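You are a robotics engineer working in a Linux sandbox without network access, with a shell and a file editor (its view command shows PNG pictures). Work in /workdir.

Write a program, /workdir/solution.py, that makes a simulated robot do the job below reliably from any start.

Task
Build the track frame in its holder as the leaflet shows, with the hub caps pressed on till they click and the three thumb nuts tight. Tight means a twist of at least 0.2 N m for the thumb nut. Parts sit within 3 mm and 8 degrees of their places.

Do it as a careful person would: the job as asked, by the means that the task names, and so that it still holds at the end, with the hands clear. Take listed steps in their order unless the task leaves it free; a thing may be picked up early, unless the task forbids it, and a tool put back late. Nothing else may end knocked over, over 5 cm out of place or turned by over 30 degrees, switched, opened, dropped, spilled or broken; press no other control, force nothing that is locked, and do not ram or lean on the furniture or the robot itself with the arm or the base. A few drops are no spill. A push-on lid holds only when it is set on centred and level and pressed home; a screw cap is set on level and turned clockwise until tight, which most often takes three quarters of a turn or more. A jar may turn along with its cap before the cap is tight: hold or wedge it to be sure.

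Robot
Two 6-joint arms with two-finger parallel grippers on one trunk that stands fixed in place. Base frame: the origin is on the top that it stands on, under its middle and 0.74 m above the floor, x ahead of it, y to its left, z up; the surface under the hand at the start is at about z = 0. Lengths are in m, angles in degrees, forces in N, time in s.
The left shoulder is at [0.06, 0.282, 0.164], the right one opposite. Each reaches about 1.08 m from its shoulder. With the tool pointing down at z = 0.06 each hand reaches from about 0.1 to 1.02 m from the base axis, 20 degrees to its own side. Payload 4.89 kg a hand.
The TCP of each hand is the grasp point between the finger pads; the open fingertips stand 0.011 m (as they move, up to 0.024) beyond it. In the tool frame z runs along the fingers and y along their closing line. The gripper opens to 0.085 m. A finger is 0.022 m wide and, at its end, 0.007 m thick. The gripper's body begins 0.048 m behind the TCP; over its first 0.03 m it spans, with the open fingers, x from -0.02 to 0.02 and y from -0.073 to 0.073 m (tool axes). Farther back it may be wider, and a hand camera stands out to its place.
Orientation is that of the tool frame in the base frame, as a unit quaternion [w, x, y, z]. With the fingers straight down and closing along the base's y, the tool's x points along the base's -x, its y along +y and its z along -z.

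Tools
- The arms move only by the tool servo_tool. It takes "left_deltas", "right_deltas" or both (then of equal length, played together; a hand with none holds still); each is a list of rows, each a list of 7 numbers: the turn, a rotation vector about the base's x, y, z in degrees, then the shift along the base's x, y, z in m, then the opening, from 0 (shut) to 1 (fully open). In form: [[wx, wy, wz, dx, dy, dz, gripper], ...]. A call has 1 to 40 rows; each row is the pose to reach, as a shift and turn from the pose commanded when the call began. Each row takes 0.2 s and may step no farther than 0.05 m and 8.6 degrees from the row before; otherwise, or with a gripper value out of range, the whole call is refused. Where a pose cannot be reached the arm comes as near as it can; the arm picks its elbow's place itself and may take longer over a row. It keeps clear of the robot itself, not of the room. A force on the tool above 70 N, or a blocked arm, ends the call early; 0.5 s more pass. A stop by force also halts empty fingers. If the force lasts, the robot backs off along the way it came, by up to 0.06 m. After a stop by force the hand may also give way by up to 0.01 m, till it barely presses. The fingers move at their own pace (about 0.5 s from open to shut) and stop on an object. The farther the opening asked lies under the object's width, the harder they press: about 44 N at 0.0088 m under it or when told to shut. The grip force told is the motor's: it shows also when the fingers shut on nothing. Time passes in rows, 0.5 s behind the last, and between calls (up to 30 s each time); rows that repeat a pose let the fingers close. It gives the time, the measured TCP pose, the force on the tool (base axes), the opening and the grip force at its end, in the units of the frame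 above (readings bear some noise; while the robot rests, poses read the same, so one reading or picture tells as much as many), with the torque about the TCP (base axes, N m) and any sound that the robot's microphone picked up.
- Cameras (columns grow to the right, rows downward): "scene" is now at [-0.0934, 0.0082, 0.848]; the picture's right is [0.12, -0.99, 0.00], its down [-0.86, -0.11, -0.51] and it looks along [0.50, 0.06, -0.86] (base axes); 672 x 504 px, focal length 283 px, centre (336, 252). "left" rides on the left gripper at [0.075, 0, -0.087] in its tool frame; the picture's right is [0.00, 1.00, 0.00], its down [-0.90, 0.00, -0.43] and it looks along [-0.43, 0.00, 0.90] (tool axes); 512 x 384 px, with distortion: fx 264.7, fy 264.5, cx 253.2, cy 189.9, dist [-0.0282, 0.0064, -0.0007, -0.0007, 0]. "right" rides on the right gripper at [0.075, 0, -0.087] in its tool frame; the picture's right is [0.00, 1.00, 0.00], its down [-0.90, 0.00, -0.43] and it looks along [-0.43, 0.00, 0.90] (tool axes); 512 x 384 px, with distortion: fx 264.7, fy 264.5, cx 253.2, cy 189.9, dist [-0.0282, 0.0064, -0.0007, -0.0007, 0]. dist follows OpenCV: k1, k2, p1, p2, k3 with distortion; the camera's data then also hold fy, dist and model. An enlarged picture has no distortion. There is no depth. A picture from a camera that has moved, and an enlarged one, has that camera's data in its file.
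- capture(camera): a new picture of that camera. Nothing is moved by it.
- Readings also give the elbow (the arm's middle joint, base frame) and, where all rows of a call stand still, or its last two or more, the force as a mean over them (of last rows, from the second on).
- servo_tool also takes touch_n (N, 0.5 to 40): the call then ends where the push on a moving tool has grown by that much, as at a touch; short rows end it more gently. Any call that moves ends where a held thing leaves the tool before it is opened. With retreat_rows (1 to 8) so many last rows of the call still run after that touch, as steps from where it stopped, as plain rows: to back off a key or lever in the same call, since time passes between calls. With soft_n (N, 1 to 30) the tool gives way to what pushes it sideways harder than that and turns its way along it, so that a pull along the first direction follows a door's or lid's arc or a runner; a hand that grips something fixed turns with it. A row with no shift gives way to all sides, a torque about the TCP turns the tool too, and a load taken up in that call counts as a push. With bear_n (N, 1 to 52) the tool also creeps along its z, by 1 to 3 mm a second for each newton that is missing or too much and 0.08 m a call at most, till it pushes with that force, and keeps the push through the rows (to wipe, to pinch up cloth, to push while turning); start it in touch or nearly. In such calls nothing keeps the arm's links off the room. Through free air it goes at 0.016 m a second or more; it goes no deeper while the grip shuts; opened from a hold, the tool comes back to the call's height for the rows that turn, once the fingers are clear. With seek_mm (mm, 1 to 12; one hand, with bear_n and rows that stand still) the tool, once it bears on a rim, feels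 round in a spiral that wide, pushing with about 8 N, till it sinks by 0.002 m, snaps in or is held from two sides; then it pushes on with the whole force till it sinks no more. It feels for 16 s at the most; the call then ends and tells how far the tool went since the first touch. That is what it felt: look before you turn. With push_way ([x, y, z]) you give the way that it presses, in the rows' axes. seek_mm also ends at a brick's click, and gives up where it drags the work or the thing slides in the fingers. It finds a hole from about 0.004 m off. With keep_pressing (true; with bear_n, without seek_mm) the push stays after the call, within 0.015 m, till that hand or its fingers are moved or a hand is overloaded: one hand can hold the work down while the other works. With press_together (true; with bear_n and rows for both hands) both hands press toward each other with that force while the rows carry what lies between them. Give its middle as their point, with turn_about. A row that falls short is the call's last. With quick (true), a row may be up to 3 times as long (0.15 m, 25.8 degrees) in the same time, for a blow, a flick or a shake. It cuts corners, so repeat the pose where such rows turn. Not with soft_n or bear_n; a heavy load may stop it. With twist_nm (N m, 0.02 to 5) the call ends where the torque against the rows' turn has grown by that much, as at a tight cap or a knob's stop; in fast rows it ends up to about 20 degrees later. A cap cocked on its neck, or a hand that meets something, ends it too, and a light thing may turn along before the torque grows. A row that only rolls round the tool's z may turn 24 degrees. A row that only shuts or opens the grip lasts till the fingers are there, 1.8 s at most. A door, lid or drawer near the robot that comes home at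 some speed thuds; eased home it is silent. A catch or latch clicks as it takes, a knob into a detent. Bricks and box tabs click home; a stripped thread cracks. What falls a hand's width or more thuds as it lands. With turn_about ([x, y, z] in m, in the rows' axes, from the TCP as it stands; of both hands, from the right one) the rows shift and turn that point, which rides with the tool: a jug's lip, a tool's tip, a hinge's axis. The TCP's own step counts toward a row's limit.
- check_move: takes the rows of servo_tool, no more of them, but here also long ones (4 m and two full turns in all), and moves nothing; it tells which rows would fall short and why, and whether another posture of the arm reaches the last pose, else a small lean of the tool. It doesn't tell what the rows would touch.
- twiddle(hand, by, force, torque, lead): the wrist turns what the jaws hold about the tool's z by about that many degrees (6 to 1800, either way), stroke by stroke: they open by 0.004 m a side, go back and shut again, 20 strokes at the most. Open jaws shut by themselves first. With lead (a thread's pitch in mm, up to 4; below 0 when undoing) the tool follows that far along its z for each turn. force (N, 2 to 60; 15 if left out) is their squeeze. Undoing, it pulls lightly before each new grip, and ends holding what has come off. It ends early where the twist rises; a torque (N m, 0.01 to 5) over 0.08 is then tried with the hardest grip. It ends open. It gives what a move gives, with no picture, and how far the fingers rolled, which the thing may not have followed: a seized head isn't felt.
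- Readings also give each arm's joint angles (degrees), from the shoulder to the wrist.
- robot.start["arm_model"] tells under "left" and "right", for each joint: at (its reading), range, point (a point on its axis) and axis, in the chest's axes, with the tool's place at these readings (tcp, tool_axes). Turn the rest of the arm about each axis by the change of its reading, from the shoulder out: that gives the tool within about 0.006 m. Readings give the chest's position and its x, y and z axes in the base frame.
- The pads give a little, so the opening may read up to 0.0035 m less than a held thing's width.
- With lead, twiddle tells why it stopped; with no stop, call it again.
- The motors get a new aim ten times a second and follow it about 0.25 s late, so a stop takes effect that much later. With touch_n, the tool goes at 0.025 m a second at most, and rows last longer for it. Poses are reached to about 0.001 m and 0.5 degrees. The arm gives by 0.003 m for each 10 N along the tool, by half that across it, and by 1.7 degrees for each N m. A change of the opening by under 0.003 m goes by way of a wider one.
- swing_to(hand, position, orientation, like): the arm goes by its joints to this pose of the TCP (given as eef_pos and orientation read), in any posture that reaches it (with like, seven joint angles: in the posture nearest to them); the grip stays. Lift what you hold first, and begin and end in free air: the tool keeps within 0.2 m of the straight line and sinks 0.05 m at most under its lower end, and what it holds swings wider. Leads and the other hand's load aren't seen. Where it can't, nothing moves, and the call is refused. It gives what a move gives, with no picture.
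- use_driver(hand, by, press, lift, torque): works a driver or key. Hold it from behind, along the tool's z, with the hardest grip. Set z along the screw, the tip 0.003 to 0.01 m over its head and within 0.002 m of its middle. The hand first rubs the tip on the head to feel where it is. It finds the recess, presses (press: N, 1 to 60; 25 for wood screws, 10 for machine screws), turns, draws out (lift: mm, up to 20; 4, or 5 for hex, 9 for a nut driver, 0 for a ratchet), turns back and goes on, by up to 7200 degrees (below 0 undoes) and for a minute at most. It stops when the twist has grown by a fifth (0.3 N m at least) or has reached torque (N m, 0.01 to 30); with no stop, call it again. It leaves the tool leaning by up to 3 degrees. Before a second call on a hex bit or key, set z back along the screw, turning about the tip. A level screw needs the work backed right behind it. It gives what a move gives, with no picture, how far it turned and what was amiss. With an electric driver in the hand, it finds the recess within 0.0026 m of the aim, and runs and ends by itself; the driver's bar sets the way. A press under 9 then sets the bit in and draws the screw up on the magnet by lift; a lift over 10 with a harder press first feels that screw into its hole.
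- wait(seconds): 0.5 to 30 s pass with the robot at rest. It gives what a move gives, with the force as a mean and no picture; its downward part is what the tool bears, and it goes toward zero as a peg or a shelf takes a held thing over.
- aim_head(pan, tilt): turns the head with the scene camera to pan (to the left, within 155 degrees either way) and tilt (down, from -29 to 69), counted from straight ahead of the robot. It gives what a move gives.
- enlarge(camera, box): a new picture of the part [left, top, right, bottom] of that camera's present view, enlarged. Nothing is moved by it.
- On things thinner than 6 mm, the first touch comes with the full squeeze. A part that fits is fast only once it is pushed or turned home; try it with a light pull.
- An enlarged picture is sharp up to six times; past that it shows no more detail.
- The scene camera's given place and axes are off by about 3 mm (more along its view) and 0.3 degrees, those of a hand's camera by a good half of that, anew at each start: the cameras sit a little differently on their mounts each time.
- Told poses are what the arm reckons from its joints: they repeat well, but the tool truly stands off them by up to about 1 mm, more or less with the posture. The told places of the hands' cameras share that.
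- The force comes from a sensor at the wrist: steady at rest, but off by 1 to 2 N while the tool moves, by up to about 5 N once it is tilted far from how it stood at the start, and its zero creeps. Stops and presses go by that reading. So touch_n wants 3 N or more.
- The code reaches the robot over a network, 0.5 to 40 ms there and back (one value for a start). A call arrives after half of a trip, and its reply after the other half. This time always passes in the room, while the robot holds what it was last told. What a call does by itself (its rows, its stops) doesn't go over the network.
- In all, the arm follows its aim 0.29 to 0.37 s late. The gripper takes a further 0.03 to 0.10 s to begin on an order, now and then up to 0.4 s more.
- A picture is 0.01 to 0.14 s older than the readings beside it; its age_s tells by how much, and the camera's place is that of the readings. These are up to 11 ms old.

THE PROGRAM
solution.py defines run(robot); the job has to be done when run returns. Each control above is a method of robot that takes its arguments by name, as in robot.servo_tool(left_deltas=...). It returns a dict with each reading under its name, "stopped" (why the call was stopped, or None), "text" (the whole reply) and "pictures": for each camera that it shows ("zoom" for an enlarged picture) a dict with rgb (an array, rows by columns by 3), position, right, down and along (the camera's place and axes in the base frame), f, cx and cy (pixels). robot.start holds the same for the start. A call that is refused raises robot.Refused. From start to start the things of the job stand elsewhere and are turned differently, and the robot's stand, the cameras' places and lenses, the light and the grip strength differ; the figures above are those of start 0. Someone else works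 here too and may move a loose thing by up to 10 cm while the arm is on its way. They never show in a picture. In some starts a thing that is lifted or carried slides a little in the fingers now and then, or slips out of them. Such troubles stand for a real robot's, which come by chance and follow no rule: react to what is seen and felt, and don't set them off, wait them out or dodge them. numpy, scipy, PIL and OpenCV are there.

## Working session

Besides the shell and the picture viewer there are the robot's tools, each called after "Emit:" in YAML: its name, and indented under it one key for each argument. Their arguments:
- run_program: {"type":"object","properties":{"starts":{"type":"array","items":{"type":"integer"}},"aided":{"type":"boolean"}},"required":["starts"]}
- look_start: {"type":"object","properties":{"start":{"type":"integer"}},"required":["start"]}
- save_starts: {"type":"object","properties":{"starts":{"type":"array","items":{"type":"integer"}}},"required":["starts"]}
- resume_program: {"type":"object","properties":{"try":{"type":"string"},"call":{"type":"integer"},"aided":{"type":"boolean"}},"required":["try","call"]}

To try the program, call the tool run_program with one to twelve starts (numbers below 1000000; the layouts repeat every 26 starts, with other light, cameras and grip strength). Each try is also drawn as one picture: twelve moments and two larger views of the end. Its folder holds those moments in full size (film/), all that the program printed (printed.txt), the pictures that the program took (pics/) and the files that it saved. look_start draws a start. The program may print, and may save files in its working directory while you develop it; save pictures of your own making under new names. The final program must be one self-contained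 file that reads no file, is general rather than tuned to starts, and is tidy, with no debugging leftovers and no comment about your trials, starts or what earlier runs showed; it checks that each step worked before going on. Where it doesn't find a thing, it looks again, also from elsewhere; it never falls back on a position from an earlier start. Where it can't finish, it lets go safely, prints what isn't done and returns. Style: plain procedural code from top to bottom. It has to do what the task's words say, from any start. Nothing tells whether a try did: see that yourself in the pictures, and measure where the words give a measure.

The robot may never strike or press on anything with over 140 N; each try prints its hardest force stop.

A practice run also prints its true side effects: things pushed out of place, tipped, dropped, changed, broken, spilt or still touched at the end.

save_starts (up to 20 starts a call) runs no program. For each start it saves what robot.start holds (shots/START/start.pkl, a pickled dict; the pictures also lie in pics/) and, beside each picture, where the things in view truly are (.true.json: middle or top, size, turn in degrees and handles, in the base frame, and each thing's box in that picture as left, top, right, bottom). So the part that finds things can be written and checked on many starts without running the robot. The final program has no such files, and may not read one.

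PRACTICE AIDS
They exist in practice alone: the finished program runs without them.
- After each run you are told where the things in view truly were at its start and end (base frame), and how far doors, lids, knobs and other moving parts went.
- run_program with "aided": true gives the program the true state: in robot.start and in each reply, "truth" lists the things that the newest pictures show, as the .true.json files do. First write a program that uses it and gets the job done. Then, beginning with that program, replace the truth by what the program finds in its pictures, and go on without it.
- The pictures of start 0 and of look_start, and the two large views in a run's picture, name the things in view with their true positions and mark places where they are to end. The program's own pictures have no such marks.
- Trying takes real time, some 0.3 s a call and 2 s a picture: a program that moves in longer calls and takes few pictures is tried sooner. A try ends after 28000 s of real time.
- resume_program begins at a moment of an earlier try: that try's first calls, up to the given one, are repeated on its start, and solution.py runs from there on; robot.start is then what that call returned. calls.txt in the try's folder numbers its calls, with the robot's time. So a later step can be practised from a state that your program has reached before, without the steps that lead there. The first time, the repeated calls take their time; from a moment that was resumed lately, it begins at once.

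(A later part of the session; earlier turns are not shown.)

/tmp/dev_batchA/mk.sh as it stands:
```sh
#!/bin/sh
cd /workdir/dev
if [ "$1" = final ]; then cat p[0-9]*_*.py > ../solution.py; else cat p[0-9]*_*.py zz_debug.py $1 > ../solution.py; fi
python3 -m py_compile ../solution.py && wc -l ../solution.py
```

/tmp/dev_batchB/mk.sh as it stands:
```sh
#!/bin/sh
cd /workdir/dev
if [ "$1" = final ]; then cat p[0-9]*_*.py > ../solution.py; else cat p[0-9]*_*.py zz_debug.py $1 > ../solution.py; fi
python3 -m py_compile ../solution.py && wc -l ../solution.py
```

```bash
cd /workdir/dev; cat p8_grasp.py
```

```text
# ---------------------------------------------------------------- picking up and setting down
# A held part has its 'grip' (middle and axes in the tool's frame), the fingers' 'gap' and its 'points'.

TILTS = (-35.0, 55.0)
LOOK_BACK = 0.07


def upright_tilt(axis):
    """The tilt of the tool at which an axis, given in the tool's frame, points up."""
    return float(np.degrees(np.arctan2(axis[0], -axis[2])))


def possible_tilt(tilt):
    return TILTS[0] - 5 < wrap(tilt) < TILTS[1] + 5


def holds_across(part):
    """Holds with the pads on a part's sides: rows of a point, yaw, tilt, offset, depth, width and cost.

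    Best is a hold along the part's axis. Next comes one from which it can be set down upright, then lying.
    """
    shape, plate, rows = PARTS[part['kind']], part['kind'] == 'plate', []
    half = (shape['height'] - shape['tip']) / 2 * MM
    offsets = ((22, 0), (-22, 0.02)) if plate else ((0, 0), (4, 0.2), (-4, 0.2), (8, 0.35), (-8, 0.35))
    depths = ((1, 0), (0.6, 0.2), (0.2, 0.4), (-0.1, 0.6))[:3 + plate]
    for sign in (1, -1) if shape['either_way'] and part['axes'][2, 2] < 0.3 else (1,):
        axis = part['axes'][:, 2] * sign
        centre = part['middle'] + axis * shape['tip'] / 2 * MM
        own = yaw_of(part['axes']) + 90 if plate else np.degrees(np.arctan2(axis[1], axis[0]))
        for yaw in np.concatenate([[own, own + 180], [] if plate else np.arange(-180.0, 180, 10)]):
            ahead, aside, up = axis @ turn(UP, yaw)
            lean = np.degrees(np.arctan2(ahead, up))
            if abs(aside) > (0.35 if plate else 0.14) or abs(aside) > 0.03 and abs(up) < 0.8:
                continue
            for tilt in {float(np.clip(np.round(lean, 1), *TILTS)), -35, -24, -12, 0, 12, 24, 35, 45, 55}:
                left = wrap(tilt - lean)
                cost = (0 if abs(left) < 2 else 1 + abs(left) / 100 if possible_tilt(left)
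                        else 2.5 if possible_tilt(left + 90) or possible_tilt(left - 90) else 3.5)
                if not plate or abs(left) <= 25:
                    rows += [(*centre, yaw, tilt, offset * MM, depth * half, shape['grip'] * MM,
                              cost + more + worse + 2 * abs(aside))
                             for (offset, more), (depth, worse) in product(offsets, depths)]
    return rows


def holds_by_ends(part):
    """Like holds_across, with the pads on the ends of a round part that lies: these only serve to move it."""
    shape, axis = PARTS[part['kind']], part['axes'][:, 2]
    if part['kind'] == 'plate' or abs(axis[2]) >= 0.2:
        return []
    own = np.degrees(np.arctan2(axis[1], axis[0]))
    return [(*part['middle'], own + side + skew, tilt, offset * MM, depth * shape['radius'] * MM, shape['height'] * MM,
             3 + abs(skew) / 20 + abs(tilt) / 100 + abs(offset) / 20 + 0.6 - depth)
            for side, skew, tilt, offset, depth
            in product((90, -90), (0, 10, -10), (0, -20, 20, 35), (0, 8, -8), (0.6, 0.2, -0.2))]


def grasp_choices(part):
    """Ways to grasp a part, as rows of the pose, the part's width, the opening and a cost."""
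    rows = np.array(holds_across(part) + holds_by_ends(part), float)
    if not len(rows):
        return np.zeros((0, 8))
    beyond = np.array([tip_beyond(width) for width in rows[:, 7]]) - rows[:, 6]
    axes = tool_axes(rows[:, 3], rows[:, 4])
    rows[:, :3] -= axes[:, :, 0] * rows[:, 5:6] + axes[:, :, 2] * beyond[:, None]
    tips = rows[:, 2] + axes[:, 2, 2] * (beyond + rows[:, 6]) - 0.011 * np.abs(axes[:, 2, 0])
    rows = rows[tips > 0.001]
    return np.vstack([np.column_stack([rows[:, :5], rows[:, 7], rows[:, 7] + play, rows[:, 8] + worse])
                      for play, worse in ((0.016, 0), (0.007, 0.25))])


def alike_grasps(one, other):
    """Whether two grasps (hand, pose) are much the same."""
    return one[0] == other[0] and np.abs(wrap(one[1] - other[1])[3:]).max() <= 25


def best_grasps(job, part):
    """A few grasps that have room, the best first: (cost, hand, pose, width, opening)."""
    choices, found = grasp_choices(part), []
    for cost in np.unique(np.round(choices[:, 7], 1)):
        if found and cost > min(grasp[0] for grasp in found):
            break
        level = choices[np.round(choices[:, 7], 1) == cost]
        for hand, (width, gap) in ((hand, pair) for hand in SIDE for pair in np.unique(level[:, 5:7], axis=0)):
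            rows = level[(level[:, 5] == width) & (level[:, 6] == gap)]
            room = room_at(job, hand, rows[:, :5], gap, part)
            for back, opening, less in ((0, width, 0), (0.03, gap, 0), (LOOK_BACK, gap, 0.006)):
                rows, room = rows[room > 0.0012], room[room > 0.0012]
                if len(rows):
                    room = np.minimum(room, room_at(job, hand, backed(rows[:, :5], back), opening, part) - less)
            far = np.linalg.norm(part['middle'] - base_of(hand)) + 0.8 * part.get('tried by', []).count(hand)
            for row, free in zip(rows[room > 0.0012], room[room > 0.0012]):
                effort = (0.06 * (hand != job['active']) + max(far - 0.55, 0)
                          + 0.0006 * abs(wrap(row[3] - aimed(job, hand)[3])))
                effort += 0.4 * sum(alike_grasps((hand, row[:5]), failed) for failed in part.get('failed grasps', []))
                found.append((row[7] + 60 * max(0.008 - free, 0) + effort, hand, row[:5], width, gap))
    found.sort(key=lambda grasp: grasp[0])
    few = []
    for grasp in found:
        if len(few) < 4 and not any(alike_grasps(grasp[1:3], other[1:3]) for other in few):
            few.append(grasp)
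    return few


def reach_over(job, part):
    """Takes a hand to just short of its grasp on the part. Returns the hand, the grasp's pose and width, or None."""
    for _, hand, pose, width, gap in best_grasps(job, part):
        job['gap'][hand] = gap
        if go(job, hand, backed(pose, LOOK_BACK)) is None:
            return hand, pose, width
    return None


def hold(job, hand, part, middle, axes):
    """Notes where the part sits in the hand."""
    position, tool = measured(job, hand)
    part.update(middle=middle, axes=axes, grip=((middle - position) @ tool, tool.T @ axes))
    part.update(gap=float(reading(job, hand, 'finger_gap')), points=(part_points(part) - position) @ tool)
    job['load'][hand] = part


def still_held(job, hand):
    """Whether the hand still has its load. If not, the part has to be found again."""
    part = job['load'][hand]
    if part and ('left the tool' in (job['reply']['stopped'] or '')
                 or reading(job, hand, 'finger_gap') < 0.45 * part['gap']):
        job['load'][hand], job['lost'] = None, True
        job['gap'][hand] = float(reading(job, hand, 'finger_gap')) + 0.004
        job['dropped'].add(part['kind'])
        job['barren'] = []
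        forget(job, part)
    return job['load'][hand] is not None


def pick_up(job, part):
    """Looks at the part from close by, grasps it and lifts it. Returns the hand that holds it, or None."""
    kind, ready = part['kind'], reach_over(job, part)
    hand = ready[0] if ready else go_to_see(job, SIDE, part['middle'], 0.19)
    if hand is None or not examine(job, hand, part) or part['kind'] != kind:
        return None
    ready = reach_over(job, part)
    if ready is None:
        return None
    hand, pose, width = ready
    drive(job, hand, line(aimed(job, hand), backed(pose, 0.035)))
    drive(job, hand, line(aimed(job, hand), pose, 0.005), touch_n=7)
    opening = job['gap'][hand]
    gap = set_gap(job, hand, 0) if np.linalg.norm(measured(job, hand)[0] - pose[:3]) < 0.003 else opening
    if 0.72 * width - 0.001 < gap < width + 0.004:
        position, tool = measured(job, hand)
        axes = part['axes']
        if kind != 'plate' and abs(axes[:, 2] @ tool[:, 1]) < 0.7:
            axis = unit(axes[:, 2] - tool[:, 1] * (axes[:, 2] @ tool[:, 1]))
            flip = PARTS[kind]['either_way'] and not possible_tilt(upright_tilt(axis @ tool))
            axes = axes_along(-axis if flip else axis)
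        hold(job, hand, part, part['middle'] - tool[:, 1] * ((part['middle'] - position) @ tool[:, 1]), axes)
        shift(job, hand, UP * 0.012)
        return hand if still_held(job, hand) else None
    set_gap(job, hand, opening)
    drive(job, hand, line(aimed(job, hand), backed(pose, LOOK_BACK), 0.02))
    part['failed grasps'] = part.get('failed grasps', []) + [(hand, pose)]
    part['misses'] = part.get('misses', 0) + (gap < 0.5 * width)
    if part['misses'] >= 3:
        dismiss(job, part)
    return None


def let_go(job, hand, play, back=0.06):
    """Opens the hand by play and draws it back along the fingers. Returns the part that it held."""
    part = job['load'][hand]
    position, tool = measured(job, hand)
    part.update(middle=position + tool @ part['grip'][0], axes=tool @ part['grip'][1], examined=False, score=0.8)
    job['gap'][hand], job['load'][hand] = part['gap'] + play, None
    drive(job, hand, [np.concatenate([position, aimed(job, hand)[3:]])] * 3)
    back_off(job, hand, back)
    return part


def free_spots(job, hand, radius):
    """Places on the bare table within easy reach, first those with room, near the hand and new to its load."""
    x, y = MAP_X[::20, ::20], MAP_Y[::20, ::20]
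    far = np.hypot(x - base_of(hand)[0], y - base_of(hand)[1])
    good = (under(table_box(job), -0.08) & ~job['unseen'])[::20, ::20] & (far > 0.32) & (far < 0.68) & (x > 0.18)
    good &= np.hypot(x - base_of(OTHER[hand])[0], y - base_of(OTHER[hand])[1]) > 0.3
    spots = np.column_stack([x[good], y[good], np.zeros(good.sum())])
    solids = fixed_solids(job) + [part_solid(part) for part in job['parts'] if part is not job['load'][hand]]
    room = np.min([from_solid(spots, solid) for solid in solids], 0) - radius
    cost = np.linalg.norm(spots - aimed(job, hand)[:3], axis=1) + 12 * np.maximum(0.055 - room, 0)
    cost += sum(0.3 * (np.linalg.norm(spots - place, axis=1) < 0.1) for place in job['load'][hand].get('rested', []))
    return spots[room > 0.012][np.argsort(cost[room > 0.012])]


def ways_down(job, hand, tilt):
    """Poses with this tilt that rest the held part on a free spot, the handiest first."""
    part = job['load'][hand]
    yaws = aimed(job, hand)[3] + np.array((0, 30, -30, 60, -60, 90, -90, 120, -120, 150, -150, 180.0))
    angles = np.column_stack([yaws, np.full(len(yaws), tilt)])
    axes, gap = tool_axes(*angles.T), part['gap'] + 0.014
    height = max(-(part['points'] @ axes[0][2]).min(), 0.001 - (tool_points(part['gap'])[0] @ axes[0][2]).min())
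    for spot in free_spots(job, hand, PARTS[part['kind']].get('radius', 112) * MM)[:90:3]:
        poses = np.column_stack([(spot - axes @ part['grip'][0])[:, :2], np.full(len(yaws), height), angles])
        room = np.min([room_at(job, hand, moved(poses, UP * 0.002), gap), room_at(job, hand, moved(poses, UP * 0.02)),
                       room_at(job, hand, backed(poses, 0.03), gap), room_at(job, hand, backed(poses, 0.06), gap)], 0)
        yield from poses[room > 0.008][:4]


def easy_to_retake(job, hand, pose):
    """Whether the held part, set down at this pose, leaves the hand room for one of the best grasps on it."""
    part, tool = job['load'][hand], tool_axes(*pose[3:])
    choices = grasp_choices(dict(part, middle=pose[:3] + tool @ part['grip'][0], axes=tool @ part['grip'][1]))
    poses = choices[choices[:, 7] < choices[:, 7].min(initial=9) + 0.6, :5]
    return len(poses) and np.min([room_at(job, hand, backed(poses, back), part['gap'] + 0.016)
                                  for back in (0, LOOK_BACK)], 0).max() > 0.007


def set_down(job, hand):
    """Sets the held part on a free spot: upright if the wrist can turn it so, else on its side."""
    part = job['load'][hand]
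    axis, turns = part['grip'][1][:, 2], (0, 180, 90, -90) if PARTS[part['kind']]['either_way'] else (0, 90, -90, 180)
    tilt = next(wrap(way) for way in upright_tilt(axis) + np.array(turns) if possible_tilt(way))
    tilt = 0.0 if abs(axis[1]) > 0.7 else float(np.clip(tilt, *TILTS))
    for choosy in (True, False):
        poses = (pose for pose in ways_down(job, hand, tilt) if not choosy or easy_to_retake(job, hand, pose))
        for pose in islice(poses, 10):
            stopped = go(job, hand, moved(pose, UP * 0.02))
            if not stopped:
                drive(job, hand, line(aimed(job, hand), moved(pose, -UP * 0.001), 0.003), touch_n=4)
            if not still_held(job, hand):
                return
            if not stopped:
                let_go(job, hand, 0.014)
                part['rested'] = part.get('rested', []) + [part['middle']]
                return
```

```bash
cd /workdir/dev; cat p9_fit.py
```

```text
# ---------------------------------------------------------------- fitting the parts

HOVER = 0.069  # m: the height of a part's foot as it is carried over the pins
NUT_RESTS, TIPS_ON_NUT = 57, 53  # mm: the heights of a nut's foot on the thread's start, and of the fingertips on it
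SNUG, TIGHT = 0.11, 0.22  # N m


def held_foot(part):
    """The held part's foot in the tool's frame."""
    middle, axes = part['grip']
    return middle - axes[:, 2] * PARTS[part['kind']]['height'] / 2 * MM


def foot_now(job, hand):
    position, tool = measured(job, hand)
    return position + tool @ held_foot(job['load'][hand])


def held_straight(part):
    axis = part['grip'][1][:, 2]
    return abs(axis[1]) < 0.1 and abs(upright_tilt(axis)) < (26 if part['kind'] == 'plate' else 10)


def standing_at(part, foot, yaws):
    """The poses, one for each yaw, that stand the held part upright with its foot at this place."""
    yaws = np.asarray(yaws, float)
    tilts = np.full(yaws.shape, upright_tilt(part['grip'][1][:, 2]))
    return np.concatenate([foot - tool_axes(yaws, tilts) @ held_foot(part), np.stack([yaws, tilts], -1)], -1)


def fitting_yaw(job, hand, foot, frame_axes):
    """The yaw at which to fit the held part, and how far the fingers may then open; None if there is no room."""
    part = job['load'][hand]
    spin = yaw_of(frame_axes) - yaw_of(tool_axes(0.0, upright_tilt(part['grip'][1][:, 2])) @ part['grip'][1])
    facing = posture(hand, standing_at(part, foot, [0.0]))['facing'][0]
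    yaws = {'plate': [spin], 'sprocket': spin + np.arange(0, 360, 60),
            'nut': [facing + 150]}.get(part['kind'], np.arange(0, 360, 7.5))
    poses, best = standing_at(part, foot, wrap(np.array(yaws))), None
    for play in (0.010, 0.0055):
        room = np.min([room_at(job, hand, backed(poses, back), part['gap'] + play) for back in (0, 0.025, 0.06)], 0)
        worth = np.minimum(room, 0.004) + 0.2 * play - 6e-6 * wrist_turn(hand, aimed(job, hand), poses)
        if room[worth.argmax()] > -0.001 and (best is None or worth.max() > best[0]):
            best = worth.max(), poses[worth.argmax(), 3], play
    return best and best[1:]


def see_load(job, hand):
    """Measures how the part sits in the hand, where it may have slid or turned. Returns whether it was made out."""
    part = job['load'][hand]
    kind, shape, (position, tool) = part['kind'], PARTS[part['kind']], measured(job, hand)
    middle, axes = position + tool @ part['grip'][0], tool @ part['grip'][1]
    if kind == 'plate':
        views, turns = [look(job, hand), look_at(job, hand, middle, 0.05)], tool.T * ((1,), (2,), (1,))
    else:
        views, turns = [look_at(job, hand, middle, shape['radius'] * MM + 0.012)], tool.T[:2] * ((0.7,), (3,))
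    shifts = tool.T * ((0.001,), (0.0005,), (0.0015,))
    start, _ = best_place(views, shape, middle, axes, tool.T[:2] * ((0.003,), (0.001,)), 0.0003)
    fit = fit_body(views, shape, start, axes, shifts, turns)
    if fit['share'] < 0.7:
        most = 40 if shape['grip'] > 50 else 92
        tries = [(*best_place(views, shape, middle, own, tool.T * ((0.012,), (0.001,), (0.012,)), 0.0005), own)
                 for own in (turn(tool[:, 1], lean) @ axes for lean in range(-most, most + 1, 4))]
        fits = [fit_body(views, shape, start, own, shifts, turns) for start, _, own in best_few(tries, 6)]
        fit = max([dict(fit, share=fit['share'] + 0.05)] + fits, key=lambda found: found['share'])
    fit = right_way_up(views, dict(fit, kind=kind))
    if kind == 'sprocket':
        fits = [fit_body(views, HEX_BORE, fit['middle'], fit['axes'] @ turn(UP, spin), shifts * 0.2,
                         [fit['axes'][:, 2] * 6]) for spin in range(0, 60, 6)]
        fit = dict(fit, axes=max(fits, key=lambda found: found['share'])['axes'])
    if fit['share'] > 0.45:
        hold(job, hand, part, fit['middle'], fit['axes'])
    return fit['share'] > 0.45


def see_pins(job, hand, pin):
    """The frame's place and axes as this hand sees them by the pin, or by all pins for the plate."""
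    origin, axes = job['frame']
    if pin in PIN_TOPS:
        top = frame_point(job, pin, PIN_TOPS[pin])
        views = [look_at(job, hand, top, 0.012)]
        starts = [best_place(views, PIN, top, axes, LEVEL * span, 0.0002)[0] for span in (0.002, 0.005)]
        near, far = (fit_body(views, PIN, start, axes, LEVEL * 0.001, (), (0.5, 0.35, 0.3)) for start in starts)
        fit = far if far['share'] > max(near['share'] + 0.15, 0.7) else near
        fit['middle'] = fit['middle'] - top + origin
    else:
        views = [look(job, hand), look_at(job, hand, frame_point(job, (0, 0), 52), 0.06)]
        for view in views:
            view['blocks'] = view['blocks'] + [part_solid(job['load'][hand])]
        fit = fit_body(views, PINS, origin, axes, LEVEL * 0.001, [UP * 0.3], (1.5, 1.0, 0.7, 0.5, 0.35))
    return (fit['middle'], fit['axes']) if fit['share'] > 0.5 else (origin, axes)


def lower_onto(job, hand, place, yaw, top, seat):
    """Slides the held part down its pin, feeling for the hole where it misses. Returns whether it got down."""
    part = job['load'][hand]
    kind, wheel = part['kind'], part['kind'] in ('idler', 'sprocket')
    above, entered, home = (standing_at(part, place + UP * z * MM, yaw)
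                            for z in (top + 2.5, max(39 if wheel else top - 3, seat), seat - 2))
    level = standing_at(part, place + UP * HOVER, yaw)
    for leg in (line(aimed(job, hand), level, 0.02), line(level, above, 0.02)):
        if drive(job, hand, leg):
            return False
        mend_aim(job, hand)
    if kind == 'plate':
        entered = standing_at(part, place + UP * 0.047, yaw)
    drive(job, hand, np.vstack([line(above, entered, 0.0012), line(entered, home, 0.004)]),
          touch_n=8 if kind == 'nut' else 14)
    for attempt in range(4):
        if not still_held(job, hand):
            return False
        foot = foot_now(job, hand)
        if np.linalg.norm((foot - place)[:2]) > 0.005:
            return False
        if foot[2] < (seat + (1.7 if kind == 'nut' else 2.5)) * MM:
            return True
        if attempt == (3 if kind == 'sprocket' else 1):
            return False
        if kind == 'sprocket' and foot[2] < 0.044 and attempt != 1:
            sweeps = np.concatenate([np.arange(0, 12, 1.5), np.arange(12, -12, -1.5),
                                     np.arange(-12, 1, 1.5)]) * (1 + attempt)
            for some in np.array_split(sweeps, 8):
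                drive(job, hand, standing_at(part, foot_now(job, hand), yaw + some), bear_n=8)
                if foot_now(job, hand)[2] < foot[2] - 0.002:
                    break
        drive(job, hand, [aimed(job, hand)] * 2, bear_n=10, seek_mm=4)
    return False


def is_seated(job, hand, part, place, seat):
    """Looks whether the part that was just let go sits at its height on its pin."""
    shape = PARTS[part['kind']]
    middle = place + UP * (seat + shape['height'] / 2) * MM
    axes = job['frame'][1]
    views = [look_at(job, hand, middle, shape.get('radius', 70) * MM + 0.012)]
    start, _ = best_place(views, shape, middle, axes, np.diag((0.0006, 0.0006, 0.002)), 0.0003)
    fit = fit_body(views, shape, start, axes, np.diag((0.0004, 0.0004, 0.002)),
                   np.eye(3) * 0.5 if part['kind'] == 'plate' else ())
    part.update(middle=middle, axes=axes)
    if fit['share'] > 0.5 and abs(fit['middle'][2] - middle[2]) < 0.0022:
        return True
    if part['kind'] == 'plate':
        fit = fit_plate(job, hand, part)
    else:
        if go_to_see(job, [hand], middle, 0.19, unlike=views[0]['eye']):
            views.append(look_at(job, hand, middle, shape['radius'] * MM + 0.024))
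        fit = fit_any_way(job, views, middle + UP * 0.008, [part['kind']])
    if (fit['share'] > 0.45 and np.linalg.norm(fit['middle'] - middle) < 0.0028
            and angle_between(fit['axes'][:, 2], UP) < 7):
        return True
    part.update(middle=fit['middle'], axes=fit['axes'])
    job['dropped'].add(part['kind'])
    return False


def clicked(job):
    return 'snap' in job['sounds'] or 'click' in job['sounds']


def press_cap(job, hand, cap):
    """Presses the cap home with the shut fingers. Returns whether it has clicked."""
    top = cap['middle'] + UP * PARTS['cap']['height'] / 2 * MM
    job['gap'][hand] = 0
    for yaw in aimed(job, hand)[3] + np.array((0, 60, -60, 120, -120)):
        pose = np.array([*(top + UP * tip_beyond(0)), yaw, 0])
        if go(job, hand, moved(pose, UP * 0.012)):
            continue
        drive(job, hand, line(aimed(job, hand), moved(pose, -UP * 0.004), 0.003), touch_n=5)
        for force in (20, 35, 50):
            drive(job, hand, [aimed(job, hand)] * 5, bear_n=force)
            if clicked(job):
                break
        drive(job, hand, line(aimed(job, hand), moved(pose, UP * 0.045), 0.02))
        if clicked(job):
            break
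    return clicked(job)


def rolled(pose, degrees, step, sink=0.0):
    """Poses that roll the hand clockwise about its fingers, and sink as a thread does."""
    count = int(np.ceil(abs(degrees) / step))
    return pose + np.arange(1, count + 1)[:, None] / count * np.array([0, 0, -sink, -degrees, 0])


def wind_back(job, hand, start):
    """Opens the fingers round a nut and turns the hand back to where its strokes start."""
    set_gap(job, hand, 0.034)
    drive(job, hand, line(aimed(job, hand), np.array([*start[:3], aimed(job, hand)[3], 0])))
    back = (start[3] - aimed(job, hand)[3]) % 360
    if 5 < back < 340:
        drive(job, hand, rolled(aimed(job, hand), -back, 23))
    mend_aim(job, hand)


def screw_down(job, hand):
    """Runs the held nut down its stud and tightens it, stroke by stroke. Returns whether it bore the twist asked for.

    The quick strokes run to their end, with the fingers slipping on a snug nut; a weak grip needs more of them.
    A slow stroke then tries the twist. Its stop turns the hand back a little, so a last quick stroke follows it.
    """
    nut, foot, yaw = job['load'][hand], foot_now(job, hand), aimed(job, hand)[3]
    first = standing_at(nut, foot, yaw - np.linspace(8, 296, 37))
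    drive(job, hand, moved(first, -UP * np.linspace(0.0003, 0.0012, 37)[:, None]), twist_nm=0.15)
    if not still_held(job, hand):
        return False
    start = np.array([*foot_now(job, hand)[:2], TIPS_ON_NUT * MM + tip_beyond(nut['gap']), yaw, 0])
    let_go(job, hand, 0.008, 0.0)
    idle, snug, tight = [], 0, False
    for stroke in range(30):
        wind_back(job, hand, start)
        idle.append(reading(job, hand, 'moment')[2])
        if set_gap(job, hand, 0) < 0.0235:
            break
        enough = 4 if reading(job, hand, 'finger_force') > 35 else 6
        if not tight and (snug >= enough or stroke == 28):
            tight = 'torque' in (drive(job, hand, rolled(aimed(job, hand), 40, 1), twist_nm=TIGHT) or '')
            snug -= 2
            continue
        drive(job, hand, rolled(aimed(job, hand), 299, 23, 0.0006))
        snug += reading(job, hand, 'moment')[2] - np.mean(idle) > SNUG
        if tight:
            break
    set_gap(job, hand, 0.036)
    back_off(job, hand, 0.05)
    return tight


def fit_on(job, hand, pin, seat):
    """Takes the held part to its pin and fits it. Returns whether it is in place; the hand may still hold it if not."""
    part = job['load'][hand]
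    kind, frame = part['kind'], job['frame']
    if not held_straight(part):
        return False
    part['tried by'], job['sounds'] = part.get('tried by', []) + [hand], ''
    for _ in range(3):
        place = frame_point(job, pin, 0)
        way = fitting_yaw(job, hand, place + UP * seat * MM, frame[1])
        if way is None:
            return False
        aside = frame[1][:, 0] * 0.058 if kind == 'plate' else heading(way[0]) * (PARTS[kind]['radius'] + 4) * MM
        stopped = go(job, hand, standing_at(part, place + aside + UP * HOVER, way[0]))
        if not still_held(job, hand) or stopped or not see_load(job, hand):
            return False
        frame = see_pins(job, hand, pin)
        place = frame[0] + frame[1] @ np.array([*pin, 0]) * MM
        exact = fitting_yaw(job, hand, place + UP * seat * MM, frame[1])
        if exact is None or not held_straight(part):
            return False
        if wrist_turn(hand, aimed(job, hand), standing_at(part, place, exact[0]))[0] > 40:
            continue
        if lower_onto(job, hand, place, exact[0], PIN_TOPS.get(pin, 60), NUT_RESTS if kind == 'nut' else seat):
            break
        if still_held(job, hand):
            shift(job, hand, UP * max(HOVER - foot_now(job, hand)[2], 0.002), 0.004)
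        if not still_held(job, hand):
            return False
    else:
        return False
    if kind == 'nut':
        part['fast'] = screw_down(job, hand)
    else:
        let_go(job, hand, exact[1])
    if not any(part is other for other in job['parts']) or not is_seated(job, hand, part, place, seat):
        return False
    if kind == 'cap':
        part['fast'] = press_cap(job, hand, part)
    part['fitted'] = 1 + sum('fitted' in other for other in job['parts'])
    return True


# ---------------------------------------------------------------- the job

def next_part(job, kind):
    """The loose part of this kind to take next: one that has strayed onto the holder, else the freest one."""
    choices = []
    for part in (part for part in loose_parts(job) if part['kind'] == kind):
        solids = STAND + [part_solid(other) for other in loose_parts(job) if other is not part]
        room = min(from_solid(part['middle'], solid) for solid in solids)
        near = 0.4 * np.linalg.norm(part['middle'] - base_of(job['active']))
        cost = (near + 20 * max(0.06 - room, 0) + (not part['sure']) + 2 * part.get('failures', 0)
                - 5 * on_holder(job, part))
        choices.append((cost, part))
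    return min(choices, key=lambda choice: choice[0], default=(0, None))[1]


def make_room(job, part):
    """Moves the nearest loose part, if there is one close by, away from a part that is hard to grasp."""
    gaps = [(from_solid(other['middle'], part_solid(part)) - PARTS[other['kind']]['radius'] * MM, other)
            for other in loose_round_parts(job) if other is not part]
    gap, other = min(gaps, key=lambda pair: pair[0], default=(1.0, None))
    hand = pick_up(job, other) if gap < 0.05 else None
    if hand:
        set_down(job, hand)


def do_step(job, kind, pin, seat):
    """Fits a part of this kind on its pin, whatever it takes to find it and stand it up. Returns whether it did."""
    fruitless = 0
    for _ in range(16):
        if any(job['load'].values()) or fruitless > 2:
            break
        if job['lost'] and lacking(job, kind):
            survey(job)
        search(job, kind)
        part = next_part(job, kind)
        hand = part and pick_up(job, part)
        if part is None:
            job.update(lost=True, barren=[])
            fruitless += 1
        elif hand is None:
            part['failures'] = part.get('failures', 0) + 1
            if part['failures'] >= 2 and any(part is other for other in job['parts']):
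                make_room(job, part)
        elif fit_on(job, hand, pin, seat):
            return True
        elif job['load'][hand]:
            set_down(job, hand)
    return False


def get_bearings(job):
    """Finds the frame, and by its pins how the three cameras sit. Returns whether that worked."""
    for pan in (0.0, 12.0, -12.0):
        chart = scene_map(job, pan)
        job['frame'] = seen = find_frame(chart)
        if seen is not None:
            find_fixtures(job, chart)
            if all(calibrate(job, hand) or calibrate(job, hand) for hand in SIDE):
                job['mount']['scene'] = job['frame'][0] - seen[0]
                return True
    return False


def new_job(robot):
    job = dict(robot=robot, reply=robot.start, aim={}, readings={}, lens={}, active='left', lost=False,
               gap=dict.fromkeys(SIDE, FULL_GAP), load=dict.fromkeys(SIDE),
               mount={name: np.zeros(3) for name in (*SIDE, 'scene')},
               frame=None, room=STAND, leaflet=[], board=[], rests=[], parts=[], barren=[], dropped=set(), sounds='')
    for hand in SIDE:
        lose_aim(job, hand)
        view, (position, tool) = as_view(robot.start['pictures'][hand]), measured(job, hand)
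        job['lens'][hand] = dict(view, eye=(view['eye'] - position) @ tool, axes=tool.T @ view['axes'])
    return job


def run(robot):
    job, left = new_job(robot), list(STEPS)
    try:
        if get_bearings(job):
            survey(job, keep=True)
            while left and do_step(job, *left[0]):
                if left.pop(0)[0] == 'plate':
                    survey(job, keep=True)
    except robot.Refused as refusal:
        print('The robot refused a move:', refusal)
    for hand in sorted(SIDE, key=lambda hand: hand != job['active']):
        if still_held(job, hand):
            set_down(job, hand)
        park(job, hand)
    faults = [f'{kind} at {pin} not fitted' for kind, pin, _ in left]
    faults += [f"a {part['kind']} is not fast" for part in job['parts']
               if 'fitted' in part and not part.get('fast', True)]
    print('Not done: ' + '; '.join(faults) if faults else 'The track frame is built.')
```

```bash
cd /workdir/dev; ./mk.sh final; awk 'length>120' ../solution.py | wc -l; python3 -m pyflakes ../solution.py 2>&1 | head; cat fuzz.py; cat zz_debug.py
```

```text
2001 ../solution.py
0
python3.13: No module named pyflakes
# offline planner fuzz (no vision, no physics): joint limits, noise, moved parts, slips
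import sys,pickle,time,gzip,traceback,os
os.environ['OMP_NUM_THREADS']=os.environ['OPENBLAS_NUM_THREADS']='1'
from dv import *
import dv
G=dv.__dict__; ORIG=dict(G)
RUNS=[d for d in sorted(glob.glob('/workdir/runs/02[23]_start*')) if not d.endswith('56')]
def pose_of(p,R): return np.array([*p,*Rotation.from_matrix(R@DOWN).as_euler('ZYX',degrees=True)[:2]])
def bend(h,P):
    L=posture(h,P[None])['links']; a=L[2][1][0]-L[2][0][0]; b=L[4][1][0]-L[4][0][0]; inw=unit(L[1][1][0]-L[1][0][0]); b=b-inw*(b@inw)
    return angle_between(unit(a),unit(b))
class Fake:
    class Refused(Exception): pass
    def __init__(s,job,rng):
        s.job,s.rng,s.t,s.w,s.ev,s.cpu,s.worst=job,rng,0,0,[],time.process_time(),0
        s.p={h:(job['aim'][h][0].copy(),job['aim'][h][1].copy()) for h in SIDE}; s.r=dict(job['reply']); s.carry=False
    def servo_tool(s,**k):
        s.worst=max(s.worst,time.process_time()-s.cpu)
        h='left' if 'left_deltas' in k else 'right'; rows=np.array(k[h+'_deltas']); assert len(rows)<=40
        prev=np.zeros(7); p0,R0=s.p[h]; p,R=p0,R0; roll=posture(h,pose_of(p,R)[None])['roll'][0]; stopped=None; job=s.job
        slip=s.rng.integers(len(rows)) if job['load'][h] and s.carry and s.rng.uniform()<PSLIP else -1
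        for i,r in enumerate(rows):
            v=(Rotation.from_rotvec(r[:3],degrees=True)*Rotation.from_rotvec(prev[:3],degrees=True).inv()).as_rotvec(degrees=True)
            lim=24 if np.hypot(*v[:2])<.3 and np.hypot(*(r-prev)[3:5])<1e-5 else 8.6
            assert np.linalg.norm(v)<=lim and np.linalg.norm((r-prev)[3:6])<=.05,(v,r-prev); prev=r
            q,Q=p0+r[3:6],Rotation.from_rotvec(r[:3],degrees=True).as_matrix()@R0; P=pose_of(q,Q)
            new=roll+wrap(posture(h,P[None])['roll'][0]-roll)
            if abs(new)>175.4:
                s.ev.append('J6'); R=turn(UP,new-np.sign(new)*175.4)@Q; p=q; break
            if bend(h,P)>158.9: s.ev.append('ELBOW'); break
            p,R,roll=q,Q,new
            if i==slip: stopped='the held thing left the tool'; s.drop(h,p,R); break
            if k.get('twist_nm',0)>.2: stopped='torque'; break
        s.t+=.5+.2*len(rows); s.p[h]=p,R
        noise=s.rng.normal(size=3)*.0003*(np.abs(rows[:,:6]).max()>1e-6)
        if stopped or 'bear_n' in k: noise*=0
        q=Rotation.from_matrix(turn(noise*300,1)@R).as_quat()
        s.r=dict(s.r,clock=s.t,text='',heard='snap',stopped=stopped)
        s.r.update({h+'_eef_pos':(p+noise).tolist(),h+'_orientation':[q[3],*q[:3]],h+'_finger_force':44,h+'_moment':[0,0,.2*(len(rows)==13 and rows[0,6]==0)],
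                    h+'_finger_gap':0 if stopped and 'left' in stopped else max(rows[-1,6]*.085,s.w if job['gap'][h]<s.w else 0)})
        s.cpu=time.process_time(); return s.r
    def drop(s,h,p,R):
        part=s.job['load'][h]; at=p+R@part['grip'][0]
        if part['kind']=='plate': new=dict(kind='plate',middle=part['middle'].copy(),axes=part['axes'])
        else: new=scatter(s.job,part,at,s.rng,.04,True)
        s.found=dict(new,sure=True,score=1,examined=False); s.ev.append('slip:%s%s'%(part['kind'][:3],'' if new['axes'][2,2]>.9 else 'v' if new['axes'][2,2]<-.9 else '-'))
def scatter(job,part,at,rng,spread,any_way):
    kind=part['kind']
    for n in range(999):
        ways=resting_poses(kind); axis,height=ways[rng.integers(len(ways))] if any_way and rng.uniform()<.7 else ways[rng.integers(1+(any_way and not PARTS[kind]['either_way']))]
        if axis[2]==0: axis=heading(rng.uniform(0,360))
        m=at+rng.normal(size=3)*spread*(1+n/30); m[2]=ground_under(job,m)+height
        new=dict(kind=kind,middle=m,axes=axes_along(axis)); pts=np.vstack([part_points(new,-.0005),m]); pts=np.vstack([pts,(pts+m)/2])
        px=tuple(((m[:2]-MAP_CORNER)/MM).astype(int))
        if not(0<=px[0]<MAP_SIZE[0] and 0<=px[1]<MAP_SIZE[1] and WITHIN_REACH[px]) or m[0]<0 or not((m[:2]>job['table'][0]+.03)&(m[:2]<job['table'][1]-.03)).all(): continue
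        if not any_way and (on_holder(job,new) or min(np.linalg.norm(m-base_of(h)) for h in SIDE)<.11): continue
        if min(from_solid(pts,s).min() for s in fixed_solids(job)+[part_solid(o) for o in job['parts'] if o is not part])>(0 if any_way else .0004): return new
def setup(seed):
    rng=np.random.default_rng(seed); d=RUNS[seed%len(RUNS)]; J=pickle.load(open(d+'/jobs.pkl','rb')); keys=sorted(J)
    job=pickle.loads(gzip.decompress(J[next(k for k in keys if k[1]=='pick_up')])); seen={}
    # every part where it was first held
    parts=[]; staged=[]
    for k in keys:
        if k[1] in('fit_on',):
            j=pickle.loads(gzip.decompress(J[k])); p=next(v for v in j['load'].values() if v)
            n=sum(q['kind']==p['kind'] and 'fitted' in q for q in j['parts'])
            if (p['kind'],n) not in seen: seen[p['kind'],n]=dict(kind=p['kind'],middle=p['middle'],axes=p['axes'],sure=True,score=1,examined=False)
    job['parts']=[]
    for p in seen.values():
        if any(overlapping(p,o) for o in job['parts'] if 'plate' not in(p['kind'],o['kind'])): p.update(scatter(job,p,p['middle'],rng,.05,False))
        job['parts'].append(p)
    for p in [job['parts'][i] for i in rng.choice(len(job['parts']),4)]:
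        if p['kind']!='plate': p.update(scatter(job,p,p['middle'],rng,.05,False))
    job['unseen']=np.zeros(MAP_SIZE,bool); job['robot']=robot=Fake(job,rng); return d,robot,job,rng
def patch(robot,rng):
    def ex(job,hand,part):
        part.update(sure=True,examined=True); part['middle']=part['middle']+rng.normal(size=3)*(.0005,.0005,0); return True
    def reach(job,part):
        r=ORIG['reach_over'](job,part); robot.w=r[2] if r else 0
        if not r: robot.ev.append('nograsp:%s%s%s'%(part['kind'],np.round(part['middle'],3).tolist(),np.round(part['axes'][:,2],1).tolist()))
        return r
    def sl(job,h):
        part=job['load'][h]; p,t=measured(job,h); big=4 if rng.uniform()<.1 else 1
        hold(job,h,part,p+t@(part['grip'][0]+rng.normal(size=3)*(.0007*big,.0004,.0005*big)),t@turn(unit(rng.normal(size=3)*(.1,1,.01)),rng.normal()*.6*big*big)@part['grip'][1]); return True
    def seated(job,h,part,place,seat): part.update(middle=place+UP*(seat+PARTS[part['kind']]['height']/2)*MM,axes=job['frame'][1]); return True
    def survey(job,keep=False):
        for h in sorted(SIDE,key=lambda h:h!=job['active']): park(job,h)
        job['parts'].append(robot.found); job['lost']=False
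    def sd(job,h): robot.ev.append('stage:'+job['load'][h]['kind'][:3]); ORIG['set_down'](job,h); [p.update(settle(p)) for p in loose_round_parts(job)]
    def settle(p):
        a=p['axes'][:,2]
        if abs(a[2])>.9 and p['middle'][2]<.03 and ground_under(robot.job,p['middle'])==0: return dict(axes=axes_along(UP*np.sign(a[2]) if not PARTS[p['kind']]['either_way'] else UP),middle=np.array([*p['middle'][:2],PARTS[p['kind']]['height']/2*MM]))
        if not p['examined'] and p['score']==.8 and ground_under(robot.job,p['middle'])==0: return dict(axes=axes_along(unit(a*(1,1,0))),middle=np.array([*p['middle'][:2],PARTS[p['kind']]['radius']*MM]))
        return {}
    def tr(job,h,g):
        robot.carry=True; r=ORIG['travel'](job,h,g); robot.carry=False
        if r and 'left' not in r: robot.ev.append(r)
        return r
    G.update(examine=ex,reach_over=reach,see_load=sl,see_pins=lambda job,h,p:(job['frame'][0]+rng.normal(size=3)*(.001,.001,0),job['frame'][1]),
             is_seated=seated,survey=survey,search=lambda job,kind:None,set_down=sd,travel=tr)
PSLIP=.05
if __name__=='__main__':
  for seed in (range(*map(int,sys.argv[1:4])) if len(sys.argv)>2 else [int(sys.argv[1])]):
    t=time.time(); res='ok'
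    try:
        d,robot,job,rng=setup(seed); patch(robot,rng)
        for st in STEPS:
            if not do_step(job,*st):
                res='FAIL %s'%(st,); pickle.dump({k:v for k,v in job.items() if k!='robot'},open('/tmp/fuzz_%d.pkl'%seed,'wb')); break
    except Exception: res='EXC '+traceback.format_exc()[-500:]
    ev=[]
    for e in robot.ev:
        if ev and ev[-1][0]==e: ev[-1][1]+=1
        else: ev.append([e,1])
    print(seed,d[-2:],res,'t%.0f cpu%.0f gap%.0f'%(robot.t,time.time()-t,robot.worst),' '.join(e+('x%d'%n)*(n>1) for e,n in ev),flush=True)


# ======== development only ========
import pickle, time, traceback
_LOG=open('log.txt','w'); _REC=[]; _J={}
def _say(*a):
    j=_J.get('job'); t=j['reply'].get('clock',0) if j else 0
    print('%6.1f'%t,'#%d'%len(_REC),*a,file=_LOG,flush=True)
def _mm(v): return np.round(np.asarray(v,float)*1000,1).tolist()
def _p(part): return '%s%s%s'%(part['kind'],_mm(part['middle']),'' if part['axes'][2,2]>.997 else np.round(part['axes'][:,2],2).tolist())+('' if part.get('sure',1) else '?')
def _wrap(name,show):
    f=globals()[name]
    def g(*a,**k):
        t=time.process_time(); r=f(*a,**k)
        try:
            s=show(r,*a,**k)
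            if s is not None: _say(name,s,'cpu%.1f'%(time.process_time()-t) if time.process_time()-t>3 else '')
        except Exception as e: _say(name,'showfail',repr(e))
        return r
    globals()[name]=g
class _Robot:
    def __init__(s,r): s._r=r; s.start=r.start; s.Refused=r.Refused
    def __getattr__(s,name):
        f=getattr(s._r,name)
        def g(**k):
            r=f(**k); q={x:y for x,y in r.items() if x not in('pictures','arm_model')}
            q['pictures']={c:{x:y for x,y in p.items() if x!='rgb'} for c,p in r.get('pictures',{}).items()}
            _REC.append((name,k,q))
            if r.get('heard'): _say('SOUND',name,r['heard'])
            return r
        return g
def _drv(r,job,hand,poses,**o):
    if r or o or len(poses)==13 and job['gap'][hand]==0 and not job['load'][hand]: return '%s %s %s F%s M%s g%.1f %s %s'%(hand[0],o,_mm(measured(job,hand)[0]),reading(job,hand,'force').tolist(),reading(job,hand,'moment').tolist(),1e3*reading(job,hand,'finger_gap'),'foot%s'%_mm(foot_now(job,hand)-job['frame'][0]) if job['load'][hand] else 'yaw%.0f'%aimed(job,hand)[3],(r or '')[:90])
_wrap('drive',_drv)
_wrap('travel',lambda r,job,hand,goal:'%s %s %s'%(hand[0],np.round(goal,3).tolist(),r) if r else None)
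_wrap('calibrate',lambda r,job,hand:'%s %s mount%s frame%s yaw%.2f'%(hand,r,_mm(job['mount'][hand]),_mm(job['frame'][0]),yaw_of(job['frame'][1])))
def missing_kinds(job): return [k for k in PARTS if lacking(job,k)]
_wrap('survey',lambda r,job,**k:'missing%s '%missing_kinds(job)+' '.join(_p(p) for p in loose_parts(job)))
_wrap('go_to_see',lambda r,job,hands,place,*a,**k:'%s %s %s'%(r,_mm(place),r and np.round(aimed(job,r),2).tolist()))
_wrap('update_parts',lambda r,job,*a,**k:'n%d missing%s unsure %s'%(len(job['parts']),missing_kinds(job),[_p(p) for p in loose_parts(job) if not p['sure']]) if missing_kinds(job) or len(job['parts'])!=18 else None)
_wrap('fit_standing',lambda r,job,views,part,kind:'%s share%.2f n%d moved%s'%(_p(r),r['share'],r['count'],_mm(r['middle']-part['middle'])))
_wrap('fit_any_way',lambda r,*a:'%s share%.2f n%d'%(_p(r),r['share'],r['count']))
_wrap('fit_plate',lambda r,*a:'%s yaw%.2f share%.2f n%d'%(_p(r),yaw_of(r['axes']),r['share'],r['count']))
_wrap('reach_over',lambda r,job,part:'%s %s'%(_p(part),r and (r[0],np.round(r[1],3).tolist(),round(job['gap'][r[0]],3))))
_wrap('pick_up',lambda r,job,part:'%s %s %s'%(part['kind'],r,r and (_mm(part['grip'][0]),'gap%.1f'%(part['gap']*1e3))))
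_LAST={}
_fb=fit_body
def fit_body(*a,**k):
    _LAST['fit']=r=_fb(*a,**k); return r
_wrap('see_load',lambda r,job,hand:'%s grip%s axis%s share%.2f gap%.1f'%(r,_mm(job['load'][hand]['grip'][0]),np.round(np.degrees(job['load'][hand]['grip'][1][:2,2]),1).tolist(),_LAST['fit']['share'],1e3*job['load'][hand]['gap']))
_wrap('see_pins',lambda r,job,hand,pin:'%s d%s yaw%.2f share%.2f n%d'%(pin,_mm(r[0]-job['frame'][0]),yaw_of(r[1]),_LAST['fit']['share'],_LAST['fit']['count']))
_wrap('fitting_yaw',lambda r,*a:'None' if r is None else None)
_wrap('is_seated',lambda r,job,hand,part,place,seat:'%s d%s share%.2f'%(r,_mm(_LAST['fit']['middle']-place-UP*(seat+PARTS[part['kind']]['height']/2)*MM),_LAST['fit']['share']))
_wrap('examine',lambda r,job,hand,part:None if r else 'DISMISSED '+_p(part)); _wrap('make_room',lambda r,*a:'')
_wrap('press_cap',lambda r,*a:str(r)); _wrap('screw_down',lambda r,*a:str(r)); _wrap('set_down',lambda r,job,hand:str(job['load'][hand] is None))
_wrap('do_step',lambda r,job,*a:'%s %s ================'%(a,r))
def _dump(job,tag):
    import gzip
    j={k:v for k,v in job.items() if k not in('robot','before','lens','reply')}; j['reply']={k:v for k,v in job['reply'].items() if k!='pictures'}
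    j['lens']={h:{k:(v if k!='rgb' else np.zeros_like(v)) for k,v in l.items() if k in('rgb','eye','axes','f','centre')} for h,l in job['lens'].items()}
    _JOBS[len(_REC),tag]=gzip.compress(pickle.dumps(j),1)
_JOBS={}
def _pre(name):
    f=globals()[name]
    def g(job,*a,**k):
        _dump(job,name); return f(job,*a,**k)
    globals()[name]=g
for _n in ('pick_up','fit_on','set_down','examine','survey'): _pre(_n)
_nj=new_job
def new_job(robot):
    _J['job']=j=_nj(robot); return j
_run=run
def run(robot):
    try: _run(_Robot(robot))
    except Exception:
        _say(traceback.format_exc()); print(traceback.format_exc()[-600:])
    finally:
        s=dict(robot.start); pickle.dump((s,_REC),open('rec.pkl','wb')); pickle.dump(_JOBS,open('jobs.pkl','wb'))
```

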